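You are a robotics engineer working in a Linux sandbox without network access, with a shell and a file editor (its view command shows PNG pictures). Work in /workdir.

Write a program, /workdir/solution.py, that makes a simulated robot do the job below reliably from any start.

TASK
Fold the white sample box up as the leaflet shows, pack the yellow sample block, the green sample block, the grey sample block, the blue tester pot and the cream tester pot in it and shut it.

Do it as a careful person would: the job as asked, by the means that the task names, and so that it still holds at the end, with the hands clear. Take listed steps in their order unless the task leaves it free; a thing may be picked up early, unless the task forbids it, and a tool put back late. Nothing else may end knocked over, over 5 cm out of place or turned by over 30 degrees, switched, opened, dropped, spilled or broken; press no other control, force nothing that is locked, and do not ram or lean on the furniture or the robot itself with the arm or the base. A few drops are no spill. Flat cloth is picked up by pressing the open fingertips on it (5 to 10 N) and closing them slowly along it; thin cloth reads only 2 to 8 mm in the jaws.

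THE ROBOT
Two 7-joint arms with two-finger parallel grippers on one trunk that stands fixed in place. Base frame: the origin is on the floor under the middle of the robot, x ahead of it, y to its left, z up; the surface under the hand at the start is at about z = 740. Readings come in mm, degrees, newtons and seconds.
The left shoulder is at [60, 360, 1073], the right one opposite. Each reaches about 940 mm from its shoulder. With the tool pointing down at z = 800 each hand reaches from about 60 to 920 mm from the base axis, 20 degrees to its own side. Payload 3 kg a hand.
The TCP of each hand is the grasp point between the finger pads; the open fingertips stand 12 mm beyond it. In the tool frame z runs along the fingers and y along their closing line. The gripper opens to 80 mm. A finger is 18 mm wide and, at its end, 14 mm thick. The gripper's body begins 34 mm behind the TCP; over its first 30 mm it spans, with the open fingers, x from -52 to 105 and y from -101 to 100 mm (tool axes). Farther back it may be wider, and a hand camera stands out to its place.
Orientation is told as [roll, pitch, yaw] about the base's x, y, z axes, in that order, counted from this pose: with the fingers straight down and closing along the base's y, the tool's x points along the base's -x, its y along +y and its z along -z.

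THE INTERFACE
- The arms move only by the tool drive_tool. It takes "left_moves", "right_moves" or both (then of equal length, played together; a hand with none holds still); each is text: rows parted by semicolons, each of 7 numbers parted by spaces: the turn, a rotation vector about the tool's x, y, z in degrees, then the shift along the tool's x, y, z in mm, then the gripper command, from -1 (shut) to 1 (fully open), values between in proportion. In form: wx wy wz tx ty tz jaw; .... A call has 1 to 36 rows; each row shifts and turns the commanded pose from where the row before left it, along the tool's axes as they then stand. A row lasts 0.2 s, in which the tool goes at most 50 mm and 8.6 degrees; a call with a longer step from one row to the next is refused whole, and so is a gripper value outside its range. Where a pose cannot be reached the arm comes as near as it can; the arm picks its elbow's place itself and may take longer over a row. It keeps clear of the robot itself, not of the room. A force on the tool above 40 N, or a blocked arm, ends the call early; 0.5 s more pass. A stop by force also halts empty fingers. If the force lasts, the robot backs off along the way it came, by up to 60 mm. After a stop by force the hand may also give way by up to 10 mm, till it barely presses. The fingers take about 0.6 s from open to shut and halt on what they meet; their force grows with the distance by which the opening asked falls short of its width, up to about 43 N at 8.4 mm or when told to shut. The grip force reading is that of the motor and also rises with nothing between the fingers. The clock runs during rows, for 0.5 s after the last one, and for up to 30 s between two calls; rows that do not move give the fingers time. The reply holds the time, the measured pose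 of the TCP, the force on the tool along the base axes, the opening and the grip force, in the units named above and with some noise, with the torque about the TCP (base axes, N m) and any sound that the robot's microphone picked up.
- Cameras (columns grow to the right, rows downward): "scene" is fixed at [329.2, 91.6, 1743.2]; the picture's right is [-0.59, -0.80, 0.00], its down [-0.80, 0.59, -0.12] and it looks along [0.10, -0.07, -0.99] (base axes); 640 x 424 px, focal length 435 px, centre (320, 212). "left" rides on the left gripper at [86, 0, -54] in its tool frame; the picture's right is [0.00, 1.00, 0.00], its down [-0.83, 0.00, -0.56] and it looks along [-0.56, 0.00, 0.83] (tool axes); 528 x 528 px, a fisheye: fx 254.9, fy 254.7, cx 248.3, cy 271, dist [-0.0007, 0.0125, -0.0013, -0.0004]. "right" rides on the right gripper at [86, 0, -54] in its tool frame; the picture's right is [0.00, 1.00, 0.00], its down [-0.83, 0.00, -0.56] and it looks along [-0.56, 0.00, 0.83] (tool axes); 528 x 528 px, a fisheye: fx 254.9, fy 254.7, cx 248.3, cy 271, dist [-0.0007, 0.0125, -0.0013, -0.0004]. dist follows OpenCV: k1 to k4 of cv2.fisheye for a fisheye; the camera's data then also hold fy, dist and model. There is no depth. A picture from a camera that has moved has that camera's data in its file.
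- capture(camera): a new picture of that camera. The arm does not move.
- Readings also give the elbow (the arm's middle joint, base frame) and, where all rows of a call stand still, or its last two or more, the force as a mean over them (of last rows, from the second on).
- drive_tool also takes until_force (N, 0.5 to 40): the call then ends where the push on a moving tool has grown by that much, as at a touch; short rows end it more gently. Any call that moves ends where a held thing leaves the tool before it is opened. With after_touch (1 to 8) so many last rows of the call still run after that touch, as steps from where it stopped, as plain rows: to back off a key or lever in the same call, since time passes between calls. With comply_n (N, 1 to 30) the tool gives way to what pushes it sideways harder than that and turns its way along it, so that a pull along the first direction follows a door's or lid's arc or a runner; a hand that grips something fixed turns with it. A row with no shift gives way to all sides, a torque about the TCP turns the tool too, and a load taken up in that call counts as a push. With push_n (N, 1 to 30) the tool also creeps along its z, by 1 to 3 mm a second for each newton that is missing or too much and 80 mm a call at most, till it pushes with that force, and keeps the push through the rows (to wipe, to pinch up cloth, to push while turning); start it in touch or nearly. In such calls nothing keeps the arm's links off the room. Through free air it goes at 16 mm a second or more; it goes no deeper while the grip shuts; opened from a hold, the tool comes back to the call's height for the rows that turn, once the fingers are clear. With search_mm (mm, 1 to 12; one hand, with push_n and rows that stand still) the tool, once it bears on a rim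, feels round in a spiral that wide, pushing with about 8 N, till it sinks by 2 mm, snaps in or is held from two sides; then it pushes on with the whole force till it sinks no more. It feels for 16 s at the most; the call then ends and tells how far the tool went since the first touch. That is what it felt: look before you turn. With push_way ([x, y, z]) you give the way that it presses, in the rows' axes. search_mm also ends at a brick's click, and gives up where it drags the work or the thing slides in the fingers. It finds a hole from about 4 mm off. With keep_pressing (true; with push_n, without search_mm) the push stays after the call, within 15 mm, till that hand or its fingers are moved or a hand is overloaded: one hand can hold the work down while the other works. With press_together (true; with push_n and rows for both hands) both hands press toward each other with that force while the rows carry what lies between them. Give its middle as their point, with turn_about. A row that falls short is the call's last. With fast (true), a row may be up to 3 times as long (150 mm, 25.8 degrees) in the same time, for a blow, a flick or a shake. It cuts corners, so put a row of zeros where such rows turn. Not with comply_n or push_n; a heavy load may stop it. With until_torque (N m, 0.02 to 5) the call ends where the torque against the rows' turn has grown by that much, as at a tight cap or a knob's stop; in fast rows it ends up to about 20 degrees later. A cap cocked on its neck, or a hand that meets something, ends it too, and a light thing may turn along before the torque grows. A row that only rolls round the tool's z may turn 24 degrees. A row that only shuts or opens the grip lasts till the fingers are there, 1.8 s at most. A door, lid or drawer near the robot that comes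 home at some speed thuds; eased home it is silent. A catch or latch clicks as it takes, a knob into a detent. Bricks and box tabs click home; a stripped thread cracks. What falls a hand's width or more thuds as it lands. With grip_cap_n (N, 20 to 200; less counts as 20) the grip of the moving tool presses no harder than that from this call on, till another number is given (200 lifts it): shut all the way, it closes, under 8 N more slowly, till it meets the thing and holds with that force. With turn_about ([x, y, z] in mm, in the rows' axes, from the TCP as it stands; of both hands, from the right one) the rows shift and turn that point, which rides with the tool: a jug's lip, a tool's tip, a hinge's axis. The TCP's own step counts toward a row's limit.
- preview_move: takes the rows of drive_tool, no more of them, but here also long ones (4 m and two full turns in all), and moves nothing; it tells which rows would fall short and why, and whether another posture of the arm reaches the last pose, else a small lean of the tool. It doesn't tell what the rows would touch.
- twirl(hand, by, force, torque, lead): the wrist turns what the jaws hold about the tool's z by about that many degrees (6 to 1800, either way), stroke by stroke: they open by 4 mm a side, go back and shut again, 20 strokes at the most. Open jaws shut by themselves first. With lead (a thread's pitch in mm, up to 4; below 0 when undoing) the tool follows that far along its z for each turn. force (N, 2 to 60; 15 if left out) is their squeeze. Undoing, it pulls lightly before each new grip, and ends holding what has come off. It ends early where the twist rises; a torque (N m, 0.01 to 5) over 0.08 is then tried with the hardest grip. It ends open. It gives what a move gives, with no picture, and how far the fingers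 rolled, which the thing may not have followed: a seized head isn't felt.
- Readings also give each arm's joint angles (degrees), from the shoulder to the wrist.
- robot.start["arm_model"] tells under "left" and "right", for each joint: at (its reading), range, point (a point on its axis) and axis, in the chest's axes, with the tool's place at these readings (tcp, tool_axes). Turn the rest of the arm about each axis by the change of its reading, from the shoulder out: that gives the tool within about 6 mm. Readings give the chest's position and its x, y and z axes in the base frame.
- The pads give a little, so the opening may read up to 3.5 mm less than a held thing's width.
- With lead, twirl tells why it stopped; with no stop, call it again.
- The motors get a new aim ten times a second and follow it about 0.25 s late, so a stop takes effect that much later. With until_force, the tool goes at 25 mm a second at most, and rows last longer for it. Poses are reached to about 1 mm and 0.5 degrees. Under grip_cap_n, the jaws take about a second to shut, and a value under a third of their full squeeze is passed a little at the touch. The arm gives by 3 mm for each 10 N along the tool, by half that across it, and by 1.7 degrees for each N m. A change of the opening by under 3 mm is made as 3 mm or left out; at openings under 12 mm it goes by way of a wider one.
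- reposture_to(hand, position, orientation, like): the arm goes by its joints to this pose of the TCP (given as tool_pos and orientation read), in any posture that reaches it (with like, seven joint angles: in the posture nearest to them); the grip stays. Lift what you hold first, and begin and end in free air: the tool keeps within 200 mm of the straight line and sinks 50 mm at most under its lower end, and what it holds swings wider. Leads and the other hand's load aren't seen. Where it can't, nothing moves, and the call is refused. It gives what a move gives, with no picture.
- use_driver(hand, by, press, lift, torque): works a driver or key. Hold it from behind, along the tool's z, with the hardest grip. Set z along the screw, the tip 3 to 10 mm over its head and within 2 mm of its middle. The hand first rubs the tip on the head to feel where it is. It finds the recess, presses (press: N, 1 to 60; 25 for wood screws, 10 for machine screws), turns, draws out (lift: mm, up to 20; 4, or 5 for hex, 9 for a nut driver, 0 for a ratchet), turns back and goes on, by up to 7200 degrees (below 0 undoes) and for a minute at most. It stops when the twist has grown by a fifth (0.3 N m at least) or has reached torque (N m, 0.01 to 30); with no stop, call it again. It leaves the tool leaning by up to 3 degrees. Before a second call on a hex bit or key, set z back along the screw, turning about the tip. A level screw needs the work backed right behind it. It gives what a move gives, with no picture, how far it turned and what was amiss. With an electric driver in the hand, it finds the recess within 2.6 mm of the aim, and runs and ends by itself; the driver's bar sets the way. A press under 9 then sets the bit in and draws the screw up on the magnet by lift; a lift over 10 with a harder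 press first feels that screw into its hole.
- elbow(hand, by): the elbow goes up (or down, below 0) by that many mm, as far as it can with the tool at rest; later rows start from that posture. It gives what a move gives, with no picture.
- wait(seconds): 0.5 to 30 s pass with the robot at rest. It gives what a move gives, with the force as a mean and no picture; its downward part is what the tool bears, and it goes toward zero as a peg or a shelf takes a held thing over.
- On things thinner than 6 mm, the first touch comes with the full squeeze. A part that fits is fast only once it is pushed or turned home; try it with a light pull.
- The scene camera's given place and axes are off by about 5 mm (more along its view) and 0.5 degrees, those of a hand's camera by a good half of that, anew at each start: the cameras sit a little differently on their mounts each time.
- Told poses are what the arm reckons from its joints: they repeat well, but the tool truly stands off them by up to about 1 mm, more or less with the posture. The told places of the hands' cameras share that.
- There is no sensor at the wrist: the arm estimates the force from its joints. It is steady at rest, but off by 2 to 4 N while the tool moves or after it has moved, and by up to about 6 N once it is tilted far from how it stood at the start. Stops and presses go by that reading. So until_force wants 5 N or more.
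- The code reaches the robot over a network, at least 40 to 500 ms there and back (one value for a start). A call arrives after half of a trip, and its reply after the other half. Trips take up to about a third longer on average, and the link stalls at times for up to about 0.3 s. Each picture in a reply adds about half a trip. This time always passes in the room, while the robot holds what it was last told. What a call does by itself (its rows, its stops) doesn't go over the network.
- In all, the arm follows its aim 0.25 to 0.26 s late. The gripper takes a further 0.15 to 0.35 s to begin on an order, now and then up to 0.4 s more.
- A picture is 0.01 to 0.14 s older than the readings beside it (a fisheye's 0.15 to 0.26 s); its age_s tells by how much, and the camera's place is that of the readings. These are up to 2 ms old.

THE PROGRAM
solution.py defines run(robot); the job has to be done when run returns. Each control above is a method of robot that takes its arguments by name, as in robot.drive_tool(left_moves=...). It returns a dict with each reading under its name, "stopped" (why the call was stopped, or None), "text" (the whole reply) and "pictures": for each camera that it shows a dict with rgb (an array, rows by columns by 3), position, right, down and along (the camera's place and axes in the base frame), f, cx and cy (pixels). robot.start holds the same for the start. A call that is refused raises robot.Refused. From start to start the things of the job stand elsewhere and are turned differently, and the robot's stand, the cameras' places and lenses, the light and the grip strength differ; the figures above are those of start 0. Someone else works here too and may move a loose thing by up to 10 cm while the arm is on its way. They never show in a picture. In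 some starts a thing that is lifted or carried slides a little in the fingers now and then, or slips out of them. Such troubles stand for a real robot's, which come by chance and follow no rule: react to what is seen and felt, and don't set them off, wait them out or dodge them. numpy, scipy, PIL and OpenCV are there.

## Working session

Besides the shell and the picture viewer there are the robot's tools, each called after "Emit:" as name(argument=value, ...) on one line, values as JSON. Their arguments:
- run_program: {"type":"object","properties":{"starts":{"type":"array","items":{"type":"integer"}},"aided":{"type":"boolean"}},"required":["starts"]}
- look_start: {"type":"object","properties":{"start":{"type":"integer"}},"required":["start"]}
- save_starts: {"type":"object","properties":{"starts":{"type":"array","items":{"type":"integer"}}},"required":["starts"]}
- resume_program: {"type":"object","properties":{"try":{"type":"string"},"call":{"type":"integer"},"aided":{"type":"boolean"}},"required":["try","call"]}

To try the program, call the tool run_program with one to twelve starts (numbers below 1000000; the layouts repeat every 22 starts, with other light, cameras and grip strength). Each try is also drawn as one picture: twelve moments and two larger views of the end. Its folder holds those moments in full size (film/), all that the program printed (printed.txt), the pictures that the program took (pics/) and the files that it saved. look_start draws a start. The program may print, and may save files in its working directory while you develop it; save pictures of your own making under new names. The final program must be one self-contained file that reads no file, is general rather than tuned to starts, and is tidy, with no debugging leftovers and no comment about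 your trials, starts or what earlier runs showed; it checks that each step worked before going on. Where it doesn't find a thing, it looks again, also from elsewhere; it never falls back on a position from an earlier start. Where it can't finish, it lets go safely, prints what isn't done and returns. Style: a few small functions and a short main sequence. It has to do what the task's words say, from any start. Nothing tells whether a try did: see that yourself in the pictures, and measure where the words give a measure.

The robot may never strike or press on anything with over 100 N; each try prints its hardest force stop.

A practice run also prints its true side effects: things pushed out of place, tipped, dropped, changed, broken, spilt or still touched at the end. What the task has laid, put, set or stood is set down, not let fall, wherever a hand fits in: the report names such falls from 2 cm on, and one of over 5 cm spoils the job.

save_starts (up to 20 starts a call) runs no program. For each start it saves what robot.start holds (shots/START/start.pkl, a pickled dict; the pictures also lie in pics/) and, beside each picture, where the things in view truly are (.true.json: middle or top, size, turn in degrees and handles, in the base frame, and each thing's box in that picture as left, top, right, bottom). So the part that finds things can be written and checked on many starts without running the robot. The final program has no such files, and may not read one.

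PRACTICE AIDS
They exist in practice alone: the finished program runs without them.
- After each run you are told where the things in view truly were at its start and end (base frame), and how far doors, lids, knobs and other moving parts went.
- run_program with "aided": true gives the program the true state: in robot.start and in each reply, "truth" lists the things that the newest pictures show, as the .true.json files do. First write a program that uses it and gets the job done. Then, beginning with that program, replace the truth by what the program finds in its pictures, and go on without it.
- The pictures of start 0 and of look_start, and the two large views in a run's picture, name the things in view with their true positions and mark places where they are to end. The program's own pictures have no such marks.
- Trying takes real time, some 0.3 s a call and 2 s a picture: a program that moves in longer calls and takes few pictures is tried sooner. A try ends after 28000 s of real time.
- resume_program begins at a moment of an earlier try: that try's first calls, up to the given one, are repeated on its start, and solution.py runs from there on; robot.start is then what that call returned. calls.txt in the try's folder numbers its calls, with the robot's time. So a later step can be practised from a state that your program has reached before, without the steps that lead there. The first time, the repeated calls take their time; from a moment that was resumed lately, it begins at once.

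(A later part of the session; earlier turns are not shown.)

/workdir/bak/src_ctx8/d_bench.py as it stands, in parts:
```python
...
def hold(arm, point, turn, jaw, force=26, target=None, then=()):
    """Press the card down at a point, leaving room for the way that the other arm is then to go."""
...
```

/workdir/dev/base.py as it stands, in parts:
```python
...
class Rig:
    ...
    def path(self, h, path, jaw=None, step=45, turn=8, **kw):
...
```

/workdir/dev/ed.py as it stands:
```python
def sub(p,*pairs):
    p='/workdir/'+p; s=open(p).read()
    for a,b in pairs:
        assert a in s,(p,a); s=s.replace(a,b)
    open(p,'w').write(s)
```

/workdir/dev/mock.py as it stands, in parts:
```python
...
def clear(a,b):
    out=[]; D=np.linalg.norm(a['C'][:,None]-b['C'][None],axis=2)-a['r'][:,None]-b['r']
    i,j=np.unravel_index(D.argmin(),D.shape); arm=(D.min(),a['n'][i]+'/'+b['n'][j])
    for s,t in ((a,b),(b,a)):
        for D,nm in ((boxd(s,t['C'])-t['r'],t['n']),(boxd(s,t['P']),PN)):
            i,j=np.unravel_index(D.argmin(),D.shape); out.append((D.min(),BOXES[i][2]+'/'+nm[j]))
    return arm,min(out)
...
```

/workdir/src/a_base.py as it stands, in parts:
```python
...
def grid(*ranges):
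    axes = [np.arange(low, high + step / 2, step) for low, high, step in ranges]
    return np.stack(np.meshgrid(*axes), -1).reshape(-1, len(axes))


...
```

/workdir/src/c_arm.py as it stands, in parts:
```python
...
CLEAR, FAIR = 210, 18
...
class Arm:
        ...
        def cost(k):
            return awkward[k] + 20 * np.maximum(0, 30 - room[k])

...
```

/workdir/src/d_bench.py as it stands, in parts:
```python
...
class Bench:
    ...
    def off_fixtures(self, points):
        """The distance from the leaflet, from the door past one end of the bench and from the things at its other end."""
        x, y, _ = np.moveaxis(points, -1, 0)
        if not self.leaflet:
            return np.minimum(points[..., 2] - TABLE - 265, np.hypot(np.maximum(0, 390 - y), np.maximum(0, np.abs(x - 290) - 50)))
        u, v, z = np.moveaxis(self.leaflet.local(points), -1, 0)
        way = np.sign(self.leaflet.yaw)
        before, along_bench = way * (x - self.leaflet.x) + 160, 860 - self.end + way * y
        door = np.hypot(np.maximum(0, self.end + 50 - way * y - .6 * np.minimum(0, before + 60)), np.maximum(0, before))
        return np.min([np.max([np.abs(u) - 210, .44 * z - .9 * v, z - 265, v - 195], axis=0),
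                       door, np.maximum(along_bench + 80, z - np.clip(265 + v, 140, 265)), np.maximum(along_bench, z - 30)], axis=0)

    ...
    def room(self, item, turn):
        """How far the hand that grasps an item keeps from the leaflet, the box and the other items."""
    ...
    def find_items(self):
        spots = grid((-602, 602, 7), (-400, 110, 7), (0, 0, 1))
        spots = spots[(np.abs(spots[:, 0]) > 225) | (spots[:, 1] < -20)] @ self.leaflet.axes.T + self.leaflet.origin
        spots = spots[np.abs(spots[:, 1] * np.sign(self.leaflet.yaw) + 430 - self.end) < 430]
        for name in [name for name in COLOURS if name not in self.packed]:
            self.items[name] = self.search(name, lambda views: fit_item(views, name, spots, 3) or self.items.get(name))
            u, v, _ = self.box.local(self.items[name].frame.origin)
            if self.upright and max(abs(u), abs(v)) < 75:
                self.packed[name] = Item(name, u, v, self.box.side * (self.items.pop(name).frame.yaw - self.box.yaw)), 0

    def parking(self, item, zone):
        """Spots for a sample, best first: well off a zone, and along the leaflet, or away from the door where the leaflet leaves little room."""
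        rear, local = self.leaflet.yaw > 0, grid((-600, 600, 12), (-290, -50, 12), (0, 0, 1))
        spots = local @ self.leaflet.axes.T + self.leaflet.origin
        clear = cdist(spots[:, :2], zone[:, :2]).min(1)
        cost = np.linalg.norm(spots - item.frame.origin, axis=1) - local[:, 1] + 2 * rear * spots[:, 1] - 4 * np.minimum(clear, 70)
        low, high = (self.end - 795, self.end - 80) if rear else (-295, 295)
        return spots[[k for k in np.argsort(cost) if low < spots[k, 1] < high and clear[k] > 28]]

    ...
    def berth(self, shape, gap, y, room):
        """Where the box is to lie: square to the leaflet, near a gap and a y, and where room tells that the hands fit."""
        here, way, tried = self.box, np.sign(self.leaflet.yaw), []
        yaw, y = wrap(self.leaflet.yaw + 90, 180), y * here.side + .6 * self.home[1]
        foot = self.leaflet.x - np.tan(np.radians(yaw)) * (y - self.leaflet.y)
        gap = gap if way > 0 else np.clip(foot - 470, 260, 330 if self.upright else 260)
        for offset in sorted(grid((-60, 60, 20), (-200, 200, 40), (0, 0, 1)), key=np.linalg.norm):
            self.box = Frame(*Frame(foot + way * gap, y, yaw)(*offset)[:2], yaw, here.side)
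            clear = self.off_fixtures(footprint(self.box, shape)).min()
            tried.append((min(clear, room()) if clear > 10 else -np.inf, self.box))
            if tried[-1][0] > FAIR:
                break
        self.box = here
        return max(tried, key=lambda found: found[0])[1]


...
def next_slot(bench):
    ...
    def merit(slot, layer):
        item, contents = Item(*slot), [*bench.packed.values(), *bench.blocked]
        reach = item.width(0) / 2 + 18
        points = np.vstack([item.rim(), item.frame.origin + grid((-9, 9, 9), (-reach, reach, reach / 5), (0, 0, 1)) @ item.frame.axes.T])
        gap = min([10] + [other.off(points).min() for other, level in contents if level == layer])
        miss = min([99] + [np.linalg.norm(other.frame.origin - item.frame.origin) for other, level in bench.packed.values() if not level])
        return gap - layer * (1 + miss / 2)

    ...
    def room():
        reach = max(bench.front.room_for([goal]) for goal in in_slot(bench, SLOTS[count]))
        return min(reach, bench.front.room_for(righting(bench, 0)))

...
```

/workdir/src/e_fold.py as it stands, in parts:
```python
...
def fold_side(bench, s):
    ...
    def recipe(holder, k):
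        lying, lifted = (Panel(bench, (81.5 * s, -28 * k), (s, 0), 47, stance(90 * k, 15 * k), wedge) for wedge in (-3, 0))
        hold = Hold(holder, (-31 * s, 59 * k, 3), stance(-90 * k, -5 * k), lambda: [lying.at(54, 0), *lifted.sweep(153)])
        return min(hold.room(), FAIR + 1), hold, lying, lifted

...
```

View /workdir/runs/076_start1/film.png

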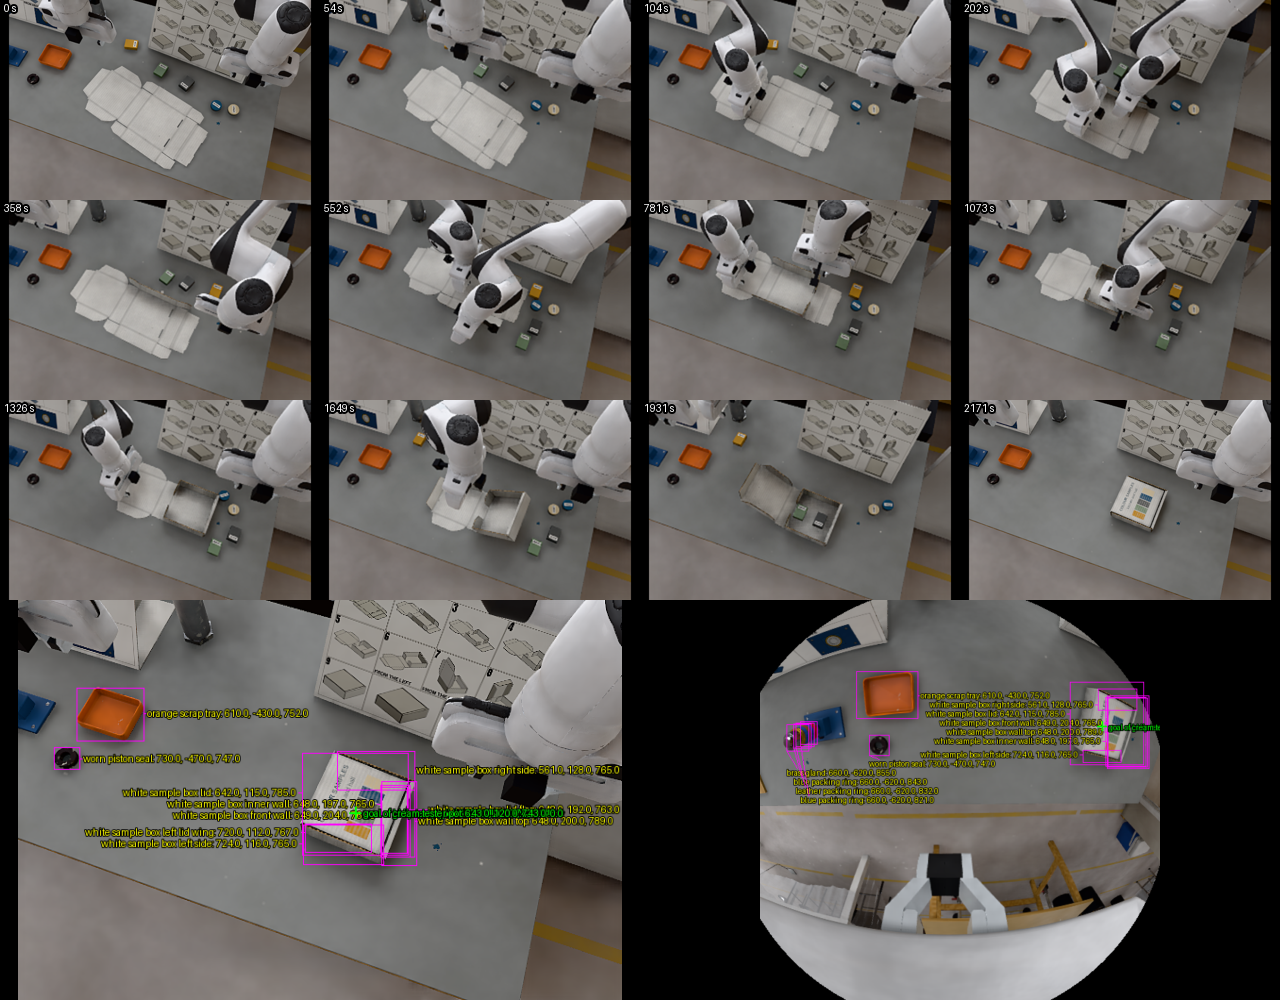

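```bash
cd /workdir; cat > /tmp/e.py <<'E'
import sys; sys.path.insert(0,'dev')
from ed import sub
sub('src/d_bench.py',
('''        return np.min([np.max([np.abs(u) - 210, .44 * z - .9 * v, z - 265, v - 195], axis=0),
                       door, np.maximum(along_bench + 80, z - np.clip(265 + v, 140, 265)), np.maximum(along_bench, z - 30)], axis=0)''',
'''        leaflet = np.max([np.abs(u) - 210, .44 * z - .9 * v, z - 265, v - 195], axis=0)
        scrap_tray = np.max([along_bench, np.abs(before - 320) - 62, z - 30], axis=0)
        return np.min([leaflet, door, scrap_tray, np.maximum(along_bench + 80, z - np.clip(265 + v, 140, 265))], axis=0)'''),
('''        spots = grid((-602, 602, 7), (-400, 110, 7), (0, 0, 1))
        spots = spots[(np.abs(spots[:, 0]) > 225) | (spots[:, 1] < -20)] @ self.leaflet.axes.T + self.leaflet.origin
        spots = spots[np.abs(spots[:, 1] * np.sign(self.leaflet.yaw) + 430 - self.end) < 430]
''','''        spots = grid((-602, 602, 7), (-400, 110, 7), (0, 0, 1)) @ self.leaflet.axes.T + self.leaflet.origin
        spots = spots[(self.off_fixtures(spots) > 15) & (np.abs(spots[:, 1] * np.sign(self.leaflet.yaw) + 445 - self.end) < 445)]
'''),
('''        low, high = (self.end - 795, self.end - 80) if rear else (-295, 295)
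        return spots[[k for k in np.argsort(cost) if low < spots[k, 1] < high and clear[k] > 28]]''',
'''        low, high = (self.end - 860, self.end - 80) if rear else (-295, 295)
        free = (low < spots[:, 1]) & (spots[:, 1] < high) & (clear > 28) & (self.off_fixtures(spots) > 40)
        return spots[free][np.argsort(cost[free])]'''),
("return gap - layer * (1 + miss / 2)","return gap - layer * (4 + miss / 2)"),
("if tried[-1][0] > FAIR:","if tried[-1][0] > FAIR + 2 * self.attempt:"))
sub('src/e_fold.py',("return min(hold.room(), FAIR + 1), hold","return min(hold.room(), 30) - 5 * (k < 0), hold"))
E
python3 /tmp/e.py; timeout 570 ./dv 5 12 | cut -c1-260
```

```text
1:(262,25)23/27 2:(133,20)15/52 [33s] 3:(143,-41)29/5 4:(183,-36)18/1 5:(163,-38)31/2 6:(203,-33)27/3 7:(183,-36)32/1 8:(208,-198)30/3 9:(188,-201)32/1 10:(252,-198)24/3 11:(153,-201)23/1 12:(193,-201)30/1 13:(247,-151)43/1 14:(247,-151)33/1 15:(247,-151)36/1 
5 side 1 leaf [502, 42, 98.0] ok {'shift': 11, 'slide': 9, 'carry_tray': 3}
 0 get_ready/tour | arm 11 plate/l7@rr398;
 8 raise_back/slide | leaf 6 lelbow@ld11;
1:(262,-73)28/11 2:(153,-116)22/1 3:(183,-96)38/1 4:(183,-96)18/1 5:(183,-96)35/1 6:(203,-93)26/3 7:(183,-96)32/1 8:(188,-261)33/1 9:(188,-261)25/1 10:(252,-298)22/9 11:(153,-300)18/4 12:(193,-261)38/1 13:(247,-211)57/1 13:(247,-211)57/1 14:(247,-211)45/1 15:(
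12 side 1 leaf [447, -2, 98.0] ok {'shift': 11, 'slide': 8, 'carry_tray': 3}
 0 get_ready/rest | door 3 l@lr383;
 2 fold_side/rest | door 1 l@ld210;
 17 pack/put | leaf 3 lbody@ld64;
```

```bash
cd /workdir
./mk
```

```text
(no output)
```

Emit:
run_program(starts=[5,12,2,11,0,16], aided=true)

```text
start 5: the program ran to its end; ended at 2413 s after 1243 calls; force stops 1, the hardest at 40 N; side effects: none; picture: runs/077_start5/film.png
truly, at the start (base frame, mm): white sample box middle [734.0, 27.0, 741.0], turned 0.0 degrees; yellow sample block middle [583.0, -51.0, 751.0], turned 71.0 degrees; white sample box inside top [734.0, 28.0, 743.0], turned 0.0 degrees; green sample block middle [710.0, -228.0, 749.0], turned -80.0 degrees; grey sample block middle [569.0, 22.0, 749.0], turned 0.0 degrees; blue tester pot middle [587.0, 103.0, 751.0], turned 147.0 degrees; cream tester pot middle [622.0, 237.0, 752.0], turned -9.0 degrees; white sample box left lid wing middle [638.0, 234.0, 741.0], turned to -0.0 degrees (shut 90.0, open 0.0); white sample box lid middle [733.0, 232.0, 741.0], turned to 0.0 degrees (shut 90.0, open 0.0); white sample box lid flap middle [732.0, 327.0, 741.0], turned to 0.0 degrees (shut 90.0, open 0.0); white sample box left back ear middle [628.0, 131.0, 741.0], turned to 0.0 degrees (shut 90.0, open 0.0); white sample box left front ear middle [629.0, -81.0, 741.0], turned to 0.0 degrees (shut 90.0, open 0.0); white sample box inner wall middle [735.0, -132.0, 741.0], turned to -0.0 degrees (shut 90.0, open 0.0); white sample box back wall middle [733.0, 132.0, 741.0], turned to 0.0 degrees (shut 90.0, open 0.0); white sample box wall top middle [735.0, -106.0, 741.0], turned to -0.0 degrees (shut 90.0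, open 0.0); sprayer pump barrel middle [396.0, -393.0, 815.0], turned 120.0 degrees
truly, at the end (base frame, mm): white sample box inside top [721.0, -156.0, 743.0], turned 8.0 degrees; white sample box wall top middle [733.0, -235.0, 789.0], turned to 89.2 degrees (shut 90.0, open 0.0); white sample box front wall middle [733.0, -238.0, 765.0], turned to 89.4 degrees (shut 90.0, open 0.0); white sample box inner wall middle [732.0, -231.0, 765.0], turned to 89.9 degrees (shut 90.0, open 0.0); white sample box lid flap middle [731.0, -227.0, 763.0], turned to 84.7 degrees (shut 90.0, open 0.0); white sample box lid middle [720.0, -150.0, 785.0], turned to 95.0 degrees (shut 90.0, open 0.0); orange scrap tray middle [660.0, -480.0, 752.0], turned 90.0 degrees; white sample box left side middle [641.0, -169.0, 765.0], turned to 90.4 degrees (shut 90.0, open 0.0); white sample box left lid wing middle [644.0, -164.0, 767.0], turned to 88.3 degrees (shut 90.0, open 0.0); brass gland middle [710.0, -670.0, 855.0], turned 90.0 degrees; worn piston seal middle [780.0, -520.0, 747.0], turned 90.0 degrees; blue packing ring middle [710.0, -670.0, 843.0], turned 90.0 degrees; white sample box right lid wing middle [797.0, -142.0, 767.0], turned to 88.9 degrees (shut 90.0, open 0.0); white sample box right side middle [802.0, -146.0, 765.0], turned to 89.7 degrees (shut 90.0, open 0.0); leather packing ring middle [710.0, -670.0, 832.0], turned 90.0 degrees; sprayer pump barrel middle [396.0, -393.0, 815.0], turned 120.0 degrees
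truly, parts that move: white sample box left lid wing turns from 90 (shut) to 0 (open) degrees: -0 at the start, -0 to 153.9 on the way, 88.3 at the end; white sample box lid turns from 90 (shut) to 0 (open) degrees: 0 at the start, -0.9 to 95 on the way, 95 at the end; white sample box lid flap turns from 90 (shut) to 0 (open) degrees: 0 at the start, 0 to 124 on the way, 84.7 at the end; white sample box left back ear turns from 90 (shut) to 0 (open) degrees: 0 at the start, -20.1 to 145.5 on the way, 89.4 at the end; white sample box left front ear turns from 90 (shut) to 0 (open) degrees: 0 at the start, -20.1 to 146.7 on the way, 89.6 at the end; white sample box inner wall turns from 90 (shut) to 0 (open) degrees: -0 at the start, -1.4 to 110.2 on the way, 89.9 at the end; white sample box back wall turns from 90 (shut) to 0 (open) degrees: 0 at the start, -0.8 to 90.5 on the way, 87.5 at the end; white sample box wall top turns from 90 (shut) to 0 (open) degrees: -0 at the start, -0.3 to 89.5 on the way, 89.2 at the end
1 Trouble: the right arm has no room
7 Trouble: the front wall is not between the fingers
7 Trouble: the left arm was held up
18 END 1243 lbe=88 lfe=90 ls=91 rs=90 rbe=87 rfe=90 wt=90 fw=89 iw=90 tilt=0 bw=36 lf=85 llw=88 rlw=89 l=95

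start 12: the program ran to its end; ended at 2075 s after 1059 calls; force stops 0; side effects: none; picture: runs/077_start12/film.png
truly, at the start (base frame, mm): white sample box middle [732.0, 26.0, 742.0], turned -2.0 degrees; yellow sample block middle [525.0, -194.0, 749.0], turned -71.0 degrees; white sample box inside top [732.0, 27.0, 743.0], turned -2.0 degrees; green sample block middle [525.0, -114.0, 749.0], turned 107.0 degrees; grey sample block middle [551.0, 153.0, 749.0], turned -112.0 degrees; blue tester pot middle [604.0, -347.0, 749.0], turned 125.0 degrees; cream tester pot middle [532.0, 12.0, 749.0], turned 99.0 degrees; leaflet middle [352.0, -15.0, 873.0], turned 98.0 degrees; white sample box left back ear middle [630.0, 134.0, 742.0], turned to -0.0 degrees (shut 90.0, open 0.0); white sample box left lid wing middle [643.0, 237.0, 741.0], turned to 0.0 degrees (shut 90.0, open 0.0); utility room door lever middle [284.0, 491.0, 1021.0], turned to -0.0 degrees (shut 0.0, open 40.0); white sample box left side middle [626.0, 29.0, 742.0], turned to -0.0 degrees (shut 90.0, open 0.0); sprayer pump barrel middle [346.0, -493.0, 815.0], turned 120.0 degrees; white sample box lid middle [738.0, 231.0, 741.0], turned to 0.1 degrees (shut 90.0, open 0.0); white sample box back wall middle [735.0, 131.0, 742.0], turned to -0.1 degrees (shut 90.0, open 0.0); white sample box left front ear middle [623.0, -78.0, 742.0], turned to 0.0 degrees (shut 90.0, open 0.0)
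truly, at the end (base frame, mm): white sample box inside top [667.0, -217.0, 743.0], turned 8.0 degrees; white sample box wall top middle [678.0, -297.0, 789.0], turned to 89.7 degrees (shut 90.0, open 0.0); white sample box front wall middle [679.0, -300.0, 765.0], turned to 89.4 degrees (shut 90.0, open 0.0); white sample box inner wall middle [678.0, -293.0, 765.0], turned to 89.4 degrees (shut 90.0, open 0.0); white sample box lid flap middle [677.0, -289.0, 763.0], turned to 85.2 degrees (shut 90.0, open 0.0); orange scrap tray middle [610.0, -580.0, 752.0], turned 90.0 degrees; worn piston seal middle [730.0, -620.0, 747.0], turned 90.0 degrees; white sample box lid middle [666.0, -213.0, 785.0], turned to 94.5 degrees (shut 90.0, open 0.0); brass gland middle [660.0, -770.0, 855.0], turned 90.0 degrees; blue packing ring middle [660.0, -770.0, 843.0], turned 90.0 degrees; leather packing ring middle [660.0, -770.0, 832.0], turned 90.0 degrees; white sample box left side middle [587.0, -230.0, 765.0], turned to 89.9 degrees (shut 90.0, open 0.0); white sample box left lid wing middle [590.0, -226.0, 767.0], turned to 87.8 degrees (shut 90.0, open 0.0); white sample box right lid wing middle [743.0, -204.0, 767.0], turned to 88.6 degrees (shut 90.0, open 0.0); white sample box right side middle [748.0, -208.0, 765.0], turned to 89.6 degrees (shut 90.0, open 0.0); blue packing ring middle [660.0, -770.0, 821.0], turned 90.0 degrees
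truly, parts that move: white sample box left back ear turns from 90 (shut) to 0 (open) degrees: -0 at the start, -20.5 to 146.6 on the way, 89.4 at the end; white sample box left lid wing turns from 90 (shut) to 0 (open) degrees: 0 at the start, 0 to 153.4 on the way, 87.8 at the end; utility room door lever turns from 0 (shut) to 40 (open) degrees: -0 at the start, -0 to -0 on the way, -0 at the end; white sample box left side turns from 90 (shut) to 0 (open) degrees: -0 at the start, -0 to 143.3 on the way, 89.9 at the end; white sample box lid turns from 90 (shut) to 0 (open) degrees: 0.1 at the start, -0.8 to 94.5 on the way, 94.5 at the end; white sample box back wall turns from 90 (shut) to 0 (open) degrees: -0.1 at the start, -1.1 to 90.5 on the way, 87.9 at the end; white sample box left front ear turns from 90 (shut) to 0 (open) degrees: 0 at the start, -20.5 to 146.3 on the way, 89.6 at the end; white sample box lid flap turns from 90 (shut) to 0 (open) degrees: -0 at the start, -0 to 125.9 on the way, 85.2 at the end
18 END 1059 lbe=87 lfe=90 ls=91 rbe=84 rs=89 rfe=90 fw=89 iw=89 wt=90 tilt=0 bw=36 lf=85 llw=88 rlw=89 l=94

start 2: the program ran to its end; ended at 1792 s after 876 calls; force stops 0; side effects: none; picture: runs/077_start2/film.png
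truly, at the start (base frame, mm): white sample box middle [434.0, 49.0, 741.0], turned 159.0 degrees; yellow sample block middle [598.0, 226.0, 749.0], turned -42.0 degrees; white sample box inside top [434.0, 47.0, 743.0], turned 159.0 degrees; green sample block middle [634.0, 76.0, 749.0], turned 110.0 degrees; grey sample block middle [620.0, -25.0, 749.0], turned -24.0 degrees; blue tester pot middle [584.0, -123.0, 749.0], turned -66.0 degrees; cream tester pot middle [573.0, -242.0, 749.0], turned 89.0 degrees; sprayer pump barrel middle [804.0, 393.0, 815.0], turned -60.0 degrees; white sample box inner wall middle [491.0, 197.0, 741.0], turned to 0.0 degrees (shut 90.0, open 0.0); orange scrap tray middle [540.0, 480.0, 752.0], turned -90.0 degrees; white sample box wall top middle [481.0, 172.0, 741.0], turned to -0.0 degrees (shut 90.0, open 0.0); white sample box left front ear middle [571.0, 112.0, 741.0], turned to -0.0 degrees (shut 90.0, open 0.0); white sample box front wall middle [472.0, 147.0, 741.0], turned to -0.0 degrees (shut 90.0, open 0.0); leaflet middle [797.0, -22.0, 873.0], turned -87.0 degrees; white sample box left lid wing middle [449.0, -180.0, 741.0], turned to 0.0 degrees (shut 90.0, open 0.0); white sample box right front ear middle [374.0, 186.0, 741.0], turned to -0.0 degrees (shut 90.0, open 0.0)
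truly, at the end (base frame, mm): white sample box middle [433.0, 125.0, 741.0], turned -178.0 degrees; white sample box inside top [433.0, 123.0, 743.0], turned -178.0 degrees; white sample box wall top middle [430.0, 204.0, 789.0], turned to 90.5 degrees (shut 90.0, open 0.0); white sample box left front ear middle [482.0, 206.0, 765.0], turned to 89.6 degrees (shut 90.0, open 0.0); sprayer pump barrel middle [804.0, 393.0, 815.0], turned -60.0 degrees; utility room door lever middle [866.0, -591.0, 1021.0], turned to -0.0 degrees (shut 0.0, open 40.0); white sample box left side middle [515.0, 129.0, 765.0], turned to 89.6 degrees (shut 90.0, open 0.0); white sample box left lid wing middle [511.0, 124.0, 768.0], turned to 88.6 degrees (shut 90.0, open 0.0); white sample box front wall middle [430.0, 207.0, 765.0], turned to 89.4 degrees (shut 90.0, open 0.0); white sample box inner wall middle [430.0, 200.0, 765.0], turned to 88.6 degrees (shut 90.0, open 0.0); white sample box lid flap middle [430.0, 195.0, 765.0], turned to 85.5 degrees (shut 90.0, open 0.0); white sample box lid middle [433.0, 118.0, 786.0], turned to 94.2 degrees (shut 90.0, open 0.0); orange scrap tray middle [540.0, 480.0, 752.0], turned -90.0 degrees
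truly, parts that move: white sample box inner wall turns from 90 (shut) to 0 (open) degrees: 0 at the start, -1.1 to 102.5 on the way, 88.6 at the end; white sample box wall top turns from 90 (shut) to 0 (open) degrees: -0 at the start, -0.3 to 97.6 on the way, 90.5 at the end; white sample box left front ear turns from 90 (shut) to 0 (open) degrees: -0 at the start, -14.4 to 145.5 on the way, 89.6 at the end; white sample box front wall turns from 90 (shut) to 0 (open) degrees: -0 at the start, -0.5 to 90.5 on the way, 89.4 at the end; white sample box left lid wing turns from 90 (shut) to 0 (open) degrees: 0 at the start, 0 to 156.6 on the way, 88.6 at the end; white sample box right front ear turns from 90 (shut) to 0 (open) degrees: -0 at the start, -23.4 to 146.1 on the way, 89.6 at the end; white sample box left side turns from 90 (shut) to 0 (open) degrees: 0 at the start, 0 to 141.4 on the way, 89.6 at the end; utility room door lever turns from 0 (shut) to 40 (open) degrees: -0 at the start, -0 to -0 on the way, -0 at the end
18 END 876 rs=89 rbe=86 rfe=90 lfe=90 ls=89 lbe=85 fw=89 iw=89 wt=90 tilt=0 bw=40 rlw=88 llw=89 lf=86 l=94

start 11: the program ran to its end; ended at 1666 s after 899 calls; force stops 0; side effects: none; picture: runs/077_start11/film.png
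truly, at the start (base frame, mm): white sample box middle [461.0, 41.0, 741.0], turned 154.0 degrees; yellow sample block middle [668.0, 218.0, 749.0], turned 6.0 degrees; white sample box inside top [460.0, 39.0, 743.0], turned 154.0 degrees; green sample block middle [668.0, 98.0, 749.0], turned -149.0 degrees; grey sample block middle [688.0, -5.0, 749.0], turned -94.0 degrees; blue tester pot middle [661.0, -265.0, 749.0], turned -92.0 degrees; cream tester pot middle [640.0, -79.0, 749.0], turned 112.0 degrees; white sample box left lid wing middle [454.0, -188.0, 741.0], turned to 0.0 degrees (shut 90.0, open 0.0); white sample box left back ear middle [509.0, -99.0, 741.0], turned to 0.0 degrees (shut 90.0, open 0.0); white sample box inner wall middle [531.0, 183.0, 741.0], turned to 0.0 degrees (shut 90.0, open 0.0); white sample box wall top middle [519.0, 159.0, 741.0], turned to -0.0 degrees (shut 90.0, open 0.0); white sample box front wall middle [507.0, 135.0, 741.0], turned to -0.0 degrees (shut 90.0, open 0.0); white sample box lid middle [370.0, -143.0, 741.0], turned to 0.0 degrees (shut 90.0, open 0.0); white sample box back wall middle [414.0, -54.0, 741.0], turned to -0.0 degrees (shut 90.0, open 0.0); white sample box left side middle [555.0, -6.0, 741.0], turned to 0.0 degrees (shut 90.0, open 0.0); white sample box right front ear middle [414.0, 184.0, 741.0], turned to -0.0 degrees (shut 90.0, open 0.0)
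truly, at the end (base frame, mm): white sample box inside top [470.0, 123.0, 743.0], turned -179.0 degrees; white sample box wall top middle [469.0, 203.0, 789.0], turned to 89.6 degrees (shut 90.0, open 0.0); white sample box front wall middle [469.0, 206.0, 765.0], turned to 89.4 degrees (shut 90.0, open 0.0); white sample box inner wall middle [469.0, 199.0, 765.0], turned to 89.5 degrees (shut 90.0, open 0.0); white sample box lid flap middle [469.0, 195.0, 763.0], turned to 85.3 degrees (shut 90.0, open 0.0); white sample box left side middle [552.0, 126.0, 765.0], turned to 89.6 degrees (shut 90.0, open 0.0); white sample box lid middle [470.0, 118.0, 785.0], turned to 94.5 degrees (shut 90.0, open 0.0); utility room door lever middle [916.0, -541.0, 1021.0], turned to -0.0 degrees (shut 0.0, open 40.0); sprayer pump barrel middle [854.0, 443.0, 815.0], turned -60.0 degrees; orange scrap tray middle [590.0, 530.0, 752.0], turned -90.0 degrees
truly, parts that move: white sample box left lid wing turns from 90 (shut) to 0 (open) degrees: 0 at the start, 0 to 151.1 on the way, 88.3 at the end; white sample box left back ear turns from 90 (shut) to 0 (open) degrees: 0 at the start, -14.4 to 145.6 on the way, 89.4 at the end; white sample box inner wall turns from 90 (shut) to 0 (open) degrees: 0 at the start, -1.2 to 105.7 on the way, 89.5 at the end; white sample box wall top turns from 90 (shut) to 0 (open) degrees: -0 at the start, -0.3 to 98 on the way, 89.6 at the end; white sample box front wall turns from 90 (shut) to 0 (open) degrees: -0 at the start, -1.3 to 90.5 on the way, 89.4 at the end; white sample box lid turns from 90 (shut) to 0 (open) degrees: 0 at the start, -0.4 to 94.5 on the way, 94.5 at the end; white sample box back wall turns from 90 (shut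) to 0 (open) degrees: -0 at the start, -1.8 to 90.5 on the way, 88 at the end; white sample box left side turns from 90 (shut) to 0 (open) degrees: 0 at the start, 0 to 141.4 on the way, 89.6 at the end
2 Trouble: the fingers came down on the grey sample block
17 Trouble: no block can be carried to the box
17 Trouble: no block can be carried to the box
18 END 899 rbe=85 rfe=90 rs=89 lfe=90 ls=89 lbe=85 fw=89 iw=90 wt=90 tilt=0 bw=40 lf=85 rlw=88 llw=88 l=94

start 0: the program ran to its end; ended at 1864 s after 966 calls; force stops 1, the hardest at 40 N; side effects: none; picture: runs/077_start0/film.png
truly, at the start (base frame, mm): white sample box middle [379.0, 91.0, 742.0], turned -19.0 degrees; yellow sample block middle [633.0, 239.0, 749.0], turned 62.0 degrees; white sample box inside top [379.0, 92.0, 743.0], turned -19.0 degrees; green sample block middle [595.0, 147.0, 749.0], turned -93.0 degrees; grey sample block middle [646.0, 64.0, 749.0], turned -69.0 degrees; blue tester pot middle [531.0, -122.0, 749.0], turned 6.0 degrees; cream tester pot middle [524.0, -201.0, 749.0], turned -131.0 degrees; white sample box lid flap middle [477.0, 375.0, 741.0], turned to -0.0 degrees (shut 90.0, open 0.0); leaflet middle [811.0, 24.0, 873.0], turned -94.0 degrees; white sample box right lid wing middle [537.0, 256.0, 741.0], turned to 0.0 degrees (shut 90.0, open 0.0); white sample box lid middle [446.0, 285.0, 741.0], turned to 0.1 degrees (shut 90.0, open 0.0); utility room door lever middle [866.0, -491.0, 1021.0], turned to -0.0 degrees (shut 0.0, open 40.0); white sample box right front ear middle [443.0, -45.0, 742.0], turned to 0.0 degrees (shut 90.0, open 0.0); sprayer pump barrel middle [804.0, 493.0, 815.0], turned -60.0 degrees; white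 sample box right back ear middle [512.0, 155.0, 742.0], turned to -0.0 degrees (shut 90.0, open 0.0); white sample box left lid wing middle [357.0, 319.0, 741.0], turned to 0.0 degrees (shut 90.0, open 0.0)
truly, at the end (base frame, mm): white sample box inside top [445.0, -130.0, 743.0], turned -4.0 degrees; utility room door lever middle [866.0, -491.0, 1021.0], turned to -0.0 degrees (shut 0.0, open 40.0); white sample box wall top middle [440.0, -210.0, 789.0], turned to 87.4 degrees (shut 90.0, open 0.0); white sample box right side middle [527.0, -136.0, 765.0], turned to 89.6 degrees (shut 90.0, open 0.0); white sample box right lid wing middle [523.0, -132.0, 768.0], turned to 87.8 degrees (shut 90.0, open 0.0); white sample box front wall middle [440.0, -213.0, 765.0], turned to 89.4 degrees (shut 90.0, open 0.0); white sample box inner wall middle [440.0, -206.0, 766.0], turned to 91.7 degrees (shut 90.0, open 0.0); white sample box lid flap middle [441.0, -201.0, 765.0], turned to 85.4 degrees (shut 90.0, open 0.0); white sample box lid middle [446.0, -124.0, 786.0], turned to 94.3 degrees (shut 90.0, open 0.0); sprayer pump barrel middle [804.0, 493.0, 815.0], turned -60.0 degrees
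truly, parts that move: white sample box lid flap turns from 90 (shut) to 0 (open) degrees: -0 at the start, -0 to 126.4 on the way, 85.4 at the end; white sample box right lid wing turns from 90 (shut) to 0 (open) degrees: 0 at the start, 0 to 153.5 on the way, 87.8 at the end; white sample box lid turns from 90 (shut) to 0 (open) degrees: 0.1 at the start, -0.4 to 94.3 on the way, 94.3 at the end; utility room door lever turns from 0 (shut) to 40 (open) degrees: -0 at the start, -0 to -0 on the way, -0 at the end; white sample box right front ear turns from 90 (shut) to 0 (open) degrees: 0 at the start, -13.8 to 146.3 on the way, 89.6 at the end; white sample box right back ear turns from 90 (shut) to 0 (open) degrees: -0 at the start, -13.8 to 146.3 on the way, 89.4 at the end; white sample box left lid wing turns from 90 (shut) to 0 (open) degrees: 0 at the start, 0 to 156.5 on the way, 88.8 at the end; white sample box right side turns from 90 (shut) to 0 (open) degrees: -0 at the start, -0 to 141.1 on the way, 89.6 at the end
7 Trouble: the front wall is not between the fingers
18 Trouble: the right arm was held up
18 END 966 lbe=85 lfe=90 ls=89 rfe=90 rs=89 rbe=87 wt=87 fw=89 iw=92 tilt=0 bw=41 llw=89 lf=85 rlw=88 l=94

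start 16: the program ran to its end; ended at 1602 s after 841 calls; force stops 0; side effects: none; picture: runs/077_start16/film.png
truly, at the start (base frame, mm): white sample box middle [470.0, 126.0, 741.0], turned -161.0 degrees; yellow sample block middle [630.0, 253.0, 749.0], turned 22.0 degrees; white sample box inside top [470.0, 124.0, 743.0], turned -161.0 degrees; green sample block middle [816.0, 247.0, 749.0], turned 10.0 degrees; grey sample block middle [635.0, -34.0, 752.0], turned -180.0 degrees; blue tester pot middle [654.0, -265.0, 749.0], turned 109.0 degrees; cream tester pot middle [674.0, -187.0, 749.0], turned -84.0 degrees; white sample box lid flap middle [567.0, -159.0, 741.0], turned to 0.0 degrees (shut 90.0, open 0.0); leaflet middle [829.0, -31.0, 873.0], turned -94.0 degrees; white sample box left lid wing middle [627.0, -40.0, 741.0], turned to -0.0 degrees (shut 90.0, open 0.0); white sample box lid middle [536.0, -68.0, 741.0], turned to 0.0 degrees (shut 90.0, open 0.0); white sample box inner wall middle [418.0, 276.0, 741.0], turned to -0.0 degrees (shut 90.0, open 0.0); white sample box wall top middle [427.0, 251.0, 741.0], turned to -0.0 degrees (shut 90.0, open 0.0); white sample box left front ear middle [534.0, 262.0, 741.0], turned to -0.0 degrees (shut 90.0, open 0.0); white sample box front wall middle [436.0, 226.0, 741.0], turned to -0.0 degrees (shut 90.0, open 0.0); white sample box right lid wing middle [447.0, -102.0, 741.0], turned to 0.0 degrees (shut 90.0, open 0.0)
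truly, at the end (base frame, mm): white sample box inside top [471.0, 122.0, 743.0], turned 177.0 degrees; white sample box wall top middle [475.0, 202.0, 789.0], turned to 81.6 degrees (shut 90.0, open 0.0); white sample box front wall middle [476.0, 205.0, 765.0], turned to 89.5 degrees (shut 90.0, open 0.0); white sample box inner wall middle [475.0, 198.0, 766.0], turned to 97.4 degrees (shut 90.0, open 0.0); white sample box lid flap middle [475.0, 194.0, 763.0], turned to 84.8 degrees (shut 90.0, open 0.0); white sample box left side middle [552.0, 119.0, 765.0], turned to 89.6 degrees (shut 90.0, open 0.0); white sample box left lid wing middle [548.0, 114.0, 767.0], turned to 88.6 degrees (shut 90.0, open 0.0); white sample box lid middle [471.0, 116.0, 785.0], turned to 94.9 degrees (shut 90.0, open 0.0); utility room door lever middle [916.0, -541.0, 1021.0], turned to -0.0 degrees (shut 0.0, open 40.0); sprayer pump barrel middle [854.0, 443.0, 815.0], turned -60.0 degrees; orange scrap tray middle [590.0, 530.0, 752.0], turned -90.0 degrees
truly, parts that move: white sample box lid flap turns from 90 (shut) to 0 (open) degrees: 0 at the start, 0 to 117.2 on the way, 84.8 at the end; white sample box left lid wing turns from 90 (shut) to 0 (open) degrees: -0 at the start, -0 to 151 on the way, 88.6 at the end; white sample box lid turns from 90 (shut) to 0 (open) degrees: 0 at the start, -0.4 to 94.9 on the way, 94.9 at the end; white sample box inner wall turns from 90 (shut) to 0 (open) degrees: -0 at the start, -1.3 to 108.7 on the way, 97.4 at the end; white sample box wall top turns from 90 (shut) to 0 (open) degrees: -0 at the start, -0.3 to 81.7 on the way, 81.6 at the end; white sample box left front ear turns from 90 (shut) to 0 (open) degrees: -0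 at the start, -12.7 to 146.3 on the way, 89.6 at the end; white sample box front wall turns from 90 (shut) to 0 (open) degrees: -0 at the start, -1.2 to 90.6 on the way, 89.5 at the end; white sample box right lid wing turns from 90 (shut) to 0 (open) degrees: 0 at the start, 0 to 157.1 on the way, 88.9 at the end
7 Trouble: the front wall is not between the fingers
18 END 841 rbe=85 rfe=90 rs=89 lfe=90 ls=89 lbe=85 wt=82 fw=89 iw=97 tilt=0 bw=39 lf=85 rlw=89 llw=89 l=95
```

```bash
cd /workdir; for s in 5 0 16; do echo "# $s"; W=250 ./pq 77 $s 7 7; done; W=250 ./pq 77 0 18 18; echo; ./pq 77 11 17 17; ./pq 77 11 2 2
```

```text
# 5
== 7 fold the front wall t=1173 cpu=226
 601 box [713.9 -35.4 8.2] 120:0.59 (-1.1 -1.4 0.2) lbe=85
 scoop 0.3 -0.2 4.9 0.4
Trouble: the front wall is not between the fingers
 650 box [715.9 -34.2 8.5] 120:0.57 (-0.1 -0.2 0.5)
 !! 660 ['fold_front:1083', 'press:341'] stopped in row 1 (left hand): the force on the tool passed its limit a [] [6, 52, 24, 85, -24, 45, -43] [-60, 37, 80, 91, -37, 83, 23]
Trouble: the left arm was held up
 669 box [717.5 -34.1 8.4] 120:0.57 (0.5 -0.1 0.4) ls=86 rbe=87 rfe=87 rs=84
 scoop 0.1 -1.4 5.7 -2.2
 >> 710 ['heard: click, click']
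# 0
== 7 fold the front wall t=740 cpu=116
 371 box [447.6 -29.5 -6.8] 120:0.67 (0.6 -0.5 0.2) rbe=85
 scoop 0.2 0.9 4.9 -0.2
Trouble: the front wall is not between the fingers
 420 box [450.4 -29. -7.7] 120:0.66 (0.4 0.0 0.3) lbe=85 rfe=87 wt=12
 scoop 0.4 -2.4 5.1 -2.2
 >> 457 ['heard: click, click']
# 16
== 7 fold the front wall t=619 cpu=93
 307 box [480.8 32.2 -0.6] 120:0.76 (0.8 0.2 0.4) lbe=85
 scoop 0.1 -0.8 4.7 0.2
Trouble: the front wall is not between the fingers
 356 box [4.808e+02 3.210e+01 -1.000e-01] 120:0.71 (-0.2 0.1 -0.1) lfe=87 rbe=85 wt=13
 scoop 0.1 -3.5 5.2 -2.6
 >> 406 ['heard: click, click']
== 18 shut the lid t=1718 cpu=249
 892 box [447.5 -119.4 -3.3] 120:0.77 (1.5 -0.4 0.7)
 !! 906 ['shut:1182', 'rise:347'] stopped in row 1 (right hand): the force on the tool passed its limit [] [-17, 45, 60, 125, -50, 27, -17] [-46, 29, 62, 155, 33, 3, -109]
Trouble: the right arm was held up
 918 box [447. -124.8 -3.5] 120:0.76 (1.0 -0.8 0.5) l=17
 l=94 lf=85
END 966 lbe=85 lfe=90 ls=89 rfe=90 rs=89 rbe=87 wt=87 fw=89 iw=92 tilt=0 bw=41 llw=89 lf=85 rlw=88 l=94

== 17 pack a sample t=1404 cpu=204
 751 box [470.6 120.1 0.8] 120:0.81 (0.6 -0.9 -0.2)
 took grey right 39.3 grey(-2.9 1.6 0.8)
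 773 box [470.5 120.5 0.8] 120:0.79 (0.5 -0.5 -0.2)
Trouble: no block can be carried to the box
 777 box [470.5 120.5 0.8] 120:0.79 (0.5 -0.5 -0.2)
 took grey right 39.3 grey(-2.7 -0.6 -0.5)
 799 box [470.4 121.2 0.6] 120:0.76 (0.4 0.2 -0.4)
Trouble: no block can be carried to the box
 803 box [470.5 121.1 0.5] 120:0.79 (0.5 0.1 -0.5)
 took grey left 39.3 grey(-1.6 1.4 -0.1)
 825 box [470.2 121.4 0.7] 120:0.77 (0.2 0.4 -0.3)
 took grey right 54.5 grey(-2.0 -2.3 -0.8)
 847 box [470.6 120.1 0.9] 120:0.80 (0.6 -0.9 -0.1)
== 2 fold a side up t=254 cpu=47
 148 box [491.9 28.7 -2.1] 120:0.58 (-0.1 -0.3 -0.1)
Trouble: the fingers came down on the grey
 165 box [491.4 28.7 -2. ] 120:0.63 (-0.6 -0.3 -0.0)
 scoop 0.2 -3.4 5.6 -2.8
```

```bash
cd /workdir; for d in runs/0[67]*_start*; do [ -f $d/log.txt ] && awk -v d=${d#runs/} '/^==/{p=($2==7)} p&&/scoop/{printf "%s %s %s %s %s ", d,$2,$3,$4,$5} p&&/Trouble/{print "FAIL",$3,$4,$5,$6} p&&/heard/{print "ok"}' $d/log.txt; done; sed -n '/^30[89] \|^3[1-4][0-9] /p' runs/077_start16/replies.txt | cut -c1-110 | sed -n 8,40p
```

```text
063_start2 0.1 -1.2 4.9 -0.5 063_start2 tip [ 42.3 -204.7 ok
064_start0 0.3 -0.4 4.9 -0.9 FAIL right arm was held
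FAIL right arm was held
ok
064_start16 0.1 -0.7 5.0 -1.0 FAIL left arm was held
FAIL front wall is not
FAIL front wall is not
FAIL front wall is not
FAIL front wall is not
064_start2 0.2 -0.9 4.9 -0.8 ok
064_start21 -0.2 0.0 4.9 -0.7 ok
065_start0 0.3 -0.4 4.9 -0.6 ok
066_start0 0.3 -0.2 4.9 -0.1 066_start0 tip [ 41.3 -204.3 ok
067_start0 0.2 0.1 4.8 -1.5 067_start0 tip [ 40.1 -204.5 ok
071_start1 -0.2 0.2 4.9 0.2 ok
071_start20 0.4 -0.0 4.9 -0.4 ok
073_start1 -0.0 0.8 5.0 -0.1 ok
073_start13 0.5 -0.3 4.9 0.6 ok
073_start20 0.1 -0.4 4.8 -0.3 ok
075_start1 -0.3 0.1 4.9 -0.9 ok
075_start12 0.4 0.0 5.0 0.7 ok
075_start13 0.4 0.1 4.9 0.5 FAIL front wall is not
075_start13 0.6 -2.1 5.2 -1.4 ok
077_start0 0.2 0.9 4.9 -0.2 FAIL front wall is not
077_start0 0.4 -2.4 5.1 -2.2 ok
077_start11 0.2 -0.3 4.9 -0.5 ok
077_start12 0.8 0.0 4.9 0.9 ok
077_start16 0.1 -0.8 4.7 0.2 FAIL front wall is not
077_start16 0.1 -3.5 5.2 -2.6 ok
077_start2 0.0 -2.5 4.8 -1.7 ok
077_start5 0.3 -0.2 4.9 0.4 FAIL front wall is not
FAIL left arm was held
077_start5 0.1 -1.4 5.7 -2.2 ok
317 fold_front:1083 B(-0.1 78.9 46.5) w68.3 f[-3 4 25] 
318 go:413 F(61.3 -196.8 197.7) w80.0 f[1 1 0] B(0.1 78.6 46.4) w68.3 f[-2 2 25] 
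319 approach:423 F(51.0 -200.1 97.2) w50.3 f[1 1 0] B(0.1 78.6 46.4) w68.3 f[-2 2 26] 
320 scoop:958 F(40.7 -203.1 7.0) w20.4 f[3 2 1] B(0.2 78.5 46.4) w68.3 f[-2 1 25] 
321 scoop:959 F(40.6 -203.2 1.6) w0.0 f[0 -1 4] B(0.2 78.5 46.4) w68.3 f[-2 2 25] 
322 scoop:962 F(41.0 -196.0 1.6) w0.0 f[1 -7 3] B(0.3 78.4 46.4) w68.3 f[-2 2 25] 
323 scoop:962 F(41.5 -195.6 1.6) w0.0 f[0 -11 4] B(0.3 78.6 46.4) w68.3 f[-2 3 25] 
324 scoop:977 F(41.4 -174.4 52.1) w0.0 f[0 -6 1] B(0.4 78.9 46.3) w68.3 f[-1 3 25] 
325 scoop:979 F(40.8 -204.3 56.9) w0.0 f[1 2 1] B(0.6 78.7 46.6) w68.3 f[-1 3 26] 
326 fold_front:1087 F(49.6 -204.3 4.5) w0.0 f[1 -1 2] B(0.6 78.6 46.6) w68.3 f[-1 3 25] 
327 fold_front:1088 F(49.9 -100.8 83.6) w0.0 f[2 0 -1] B(0.7 78.4 46.6) w68.3 f[-1 1 25] 
328 fold_front:1089 F(50.2 -61.4 67.6) w0.0 f[2 1 2] B(0.7 78.4 46.6) w68.3 f[-1 1 25] 
329 fold_front:1091 F(49.8 -68.9 68.1) w15.9 f[1 2 1] B(0.7 78.4 46.6) w68.3 f[-1 1 25] 
330 fold_front:1091 F(49.7 -77.1 67.7) w32.0 f[0 0 0] B(0.7 78.3 46.6) w68.4 f[-1 1 25] 
331 fold_front:1091 F(49.5 -86.2 67.3) w50.0 f[2 2 0] B(0.7 78.3 46.6) w68.3 f[0 1 25] 
332 fold_front:1093 F(49.6 -69.1 59.3) w50.0 f[1 0 2] B(0.7 78.3 46.6) w68.3 f[0 1 25] 
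333 fold_front:1093 F(49.9 -69.7 52.3) w53.0 f[4 1 3] B(0.7 78.3 46.6) w68.3 f[0 1 24] 
334 fold_front:1093 F(49.6 -69.9 44.9) w50.0 f[2 1 1] B(0.8 78.3 46.6) w68.3 f[0 1 25] 
335 fold_front:1093 F(49.6 -67.1 37.6) w41.0 f[2 0 0] B(0.8 78.3 46.6) w68.4 f[0 1 25] 
336 fold_front:1093 F(49.7 -66.8 31.9) w35.0 f[1 1 1] B(0.8 78.2 46.5) w68.3 f[0 1 25] 
337 fold_front:1093 F(50.3 -69.5 25.7) w30.0 f[1 0 1] B(0.8 78.2 46.5) w68.4 f[0 1 25] 
338 fold_front:1094 F(49.4 -68.6 13.4) w30.0 f[1 0 0] B(0.8 78.2 46.5) w68.3 f[0 1 25] 
339 settle:298 F(49.6 -68.6 13.6) w30.0 f[1 0 0] B(0.8 78.2 46.5) w68.4 f[0 1 25] 
340 rise:347 F(49.8 -68.6 13.4) w30.0 f[1 1 -1] B(-0.8 81.1 49.1) w66.5 f[1 0 1] 
341 fold_front:1097 F(50.1 -78.4 15.8) w2.8 f[3 -1 3] B(-0.8 81.3 49.2) w66.5 f[1 0 1] 
342 settle:298 F(50.0 -78.4 15.8) w2.8 f[3 -1 3] B(-0.8 81.3 49.2) w66.5 f[1 0 1] 
343 rise:347 F(49.6 -78.3 15.8) w2.8 f[2 -1 3] B(-0.7 85.2 118.4) w66.5 f[0 1 0] 
344 settle:298 F(49.6 -78.3 15.8) w2.8 f[1 -1 3] B(-0.7 85.0 118.3) w66.5 f[0 1 0] 
345 rise:347 F(49.6 -78.3 15.8) w2.8 f[1 -1 3] B(-0.4 89.1 198.0) w66.5 f[3 0 -2] 
346 go:413 F(49.7 -78.3 15.8) w2.8 f[2 0 3] 
347 let_go:430 F(49.9 -78.5 14.9) w12.8 f[2 1 2] 
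348 settle:298 F(49.9 -78.5 14.9) w12.8 f[2 1 2] 
349 rise:347 F(49.9 -77.8 118.4) w12.8 f[2 0 0] 
```

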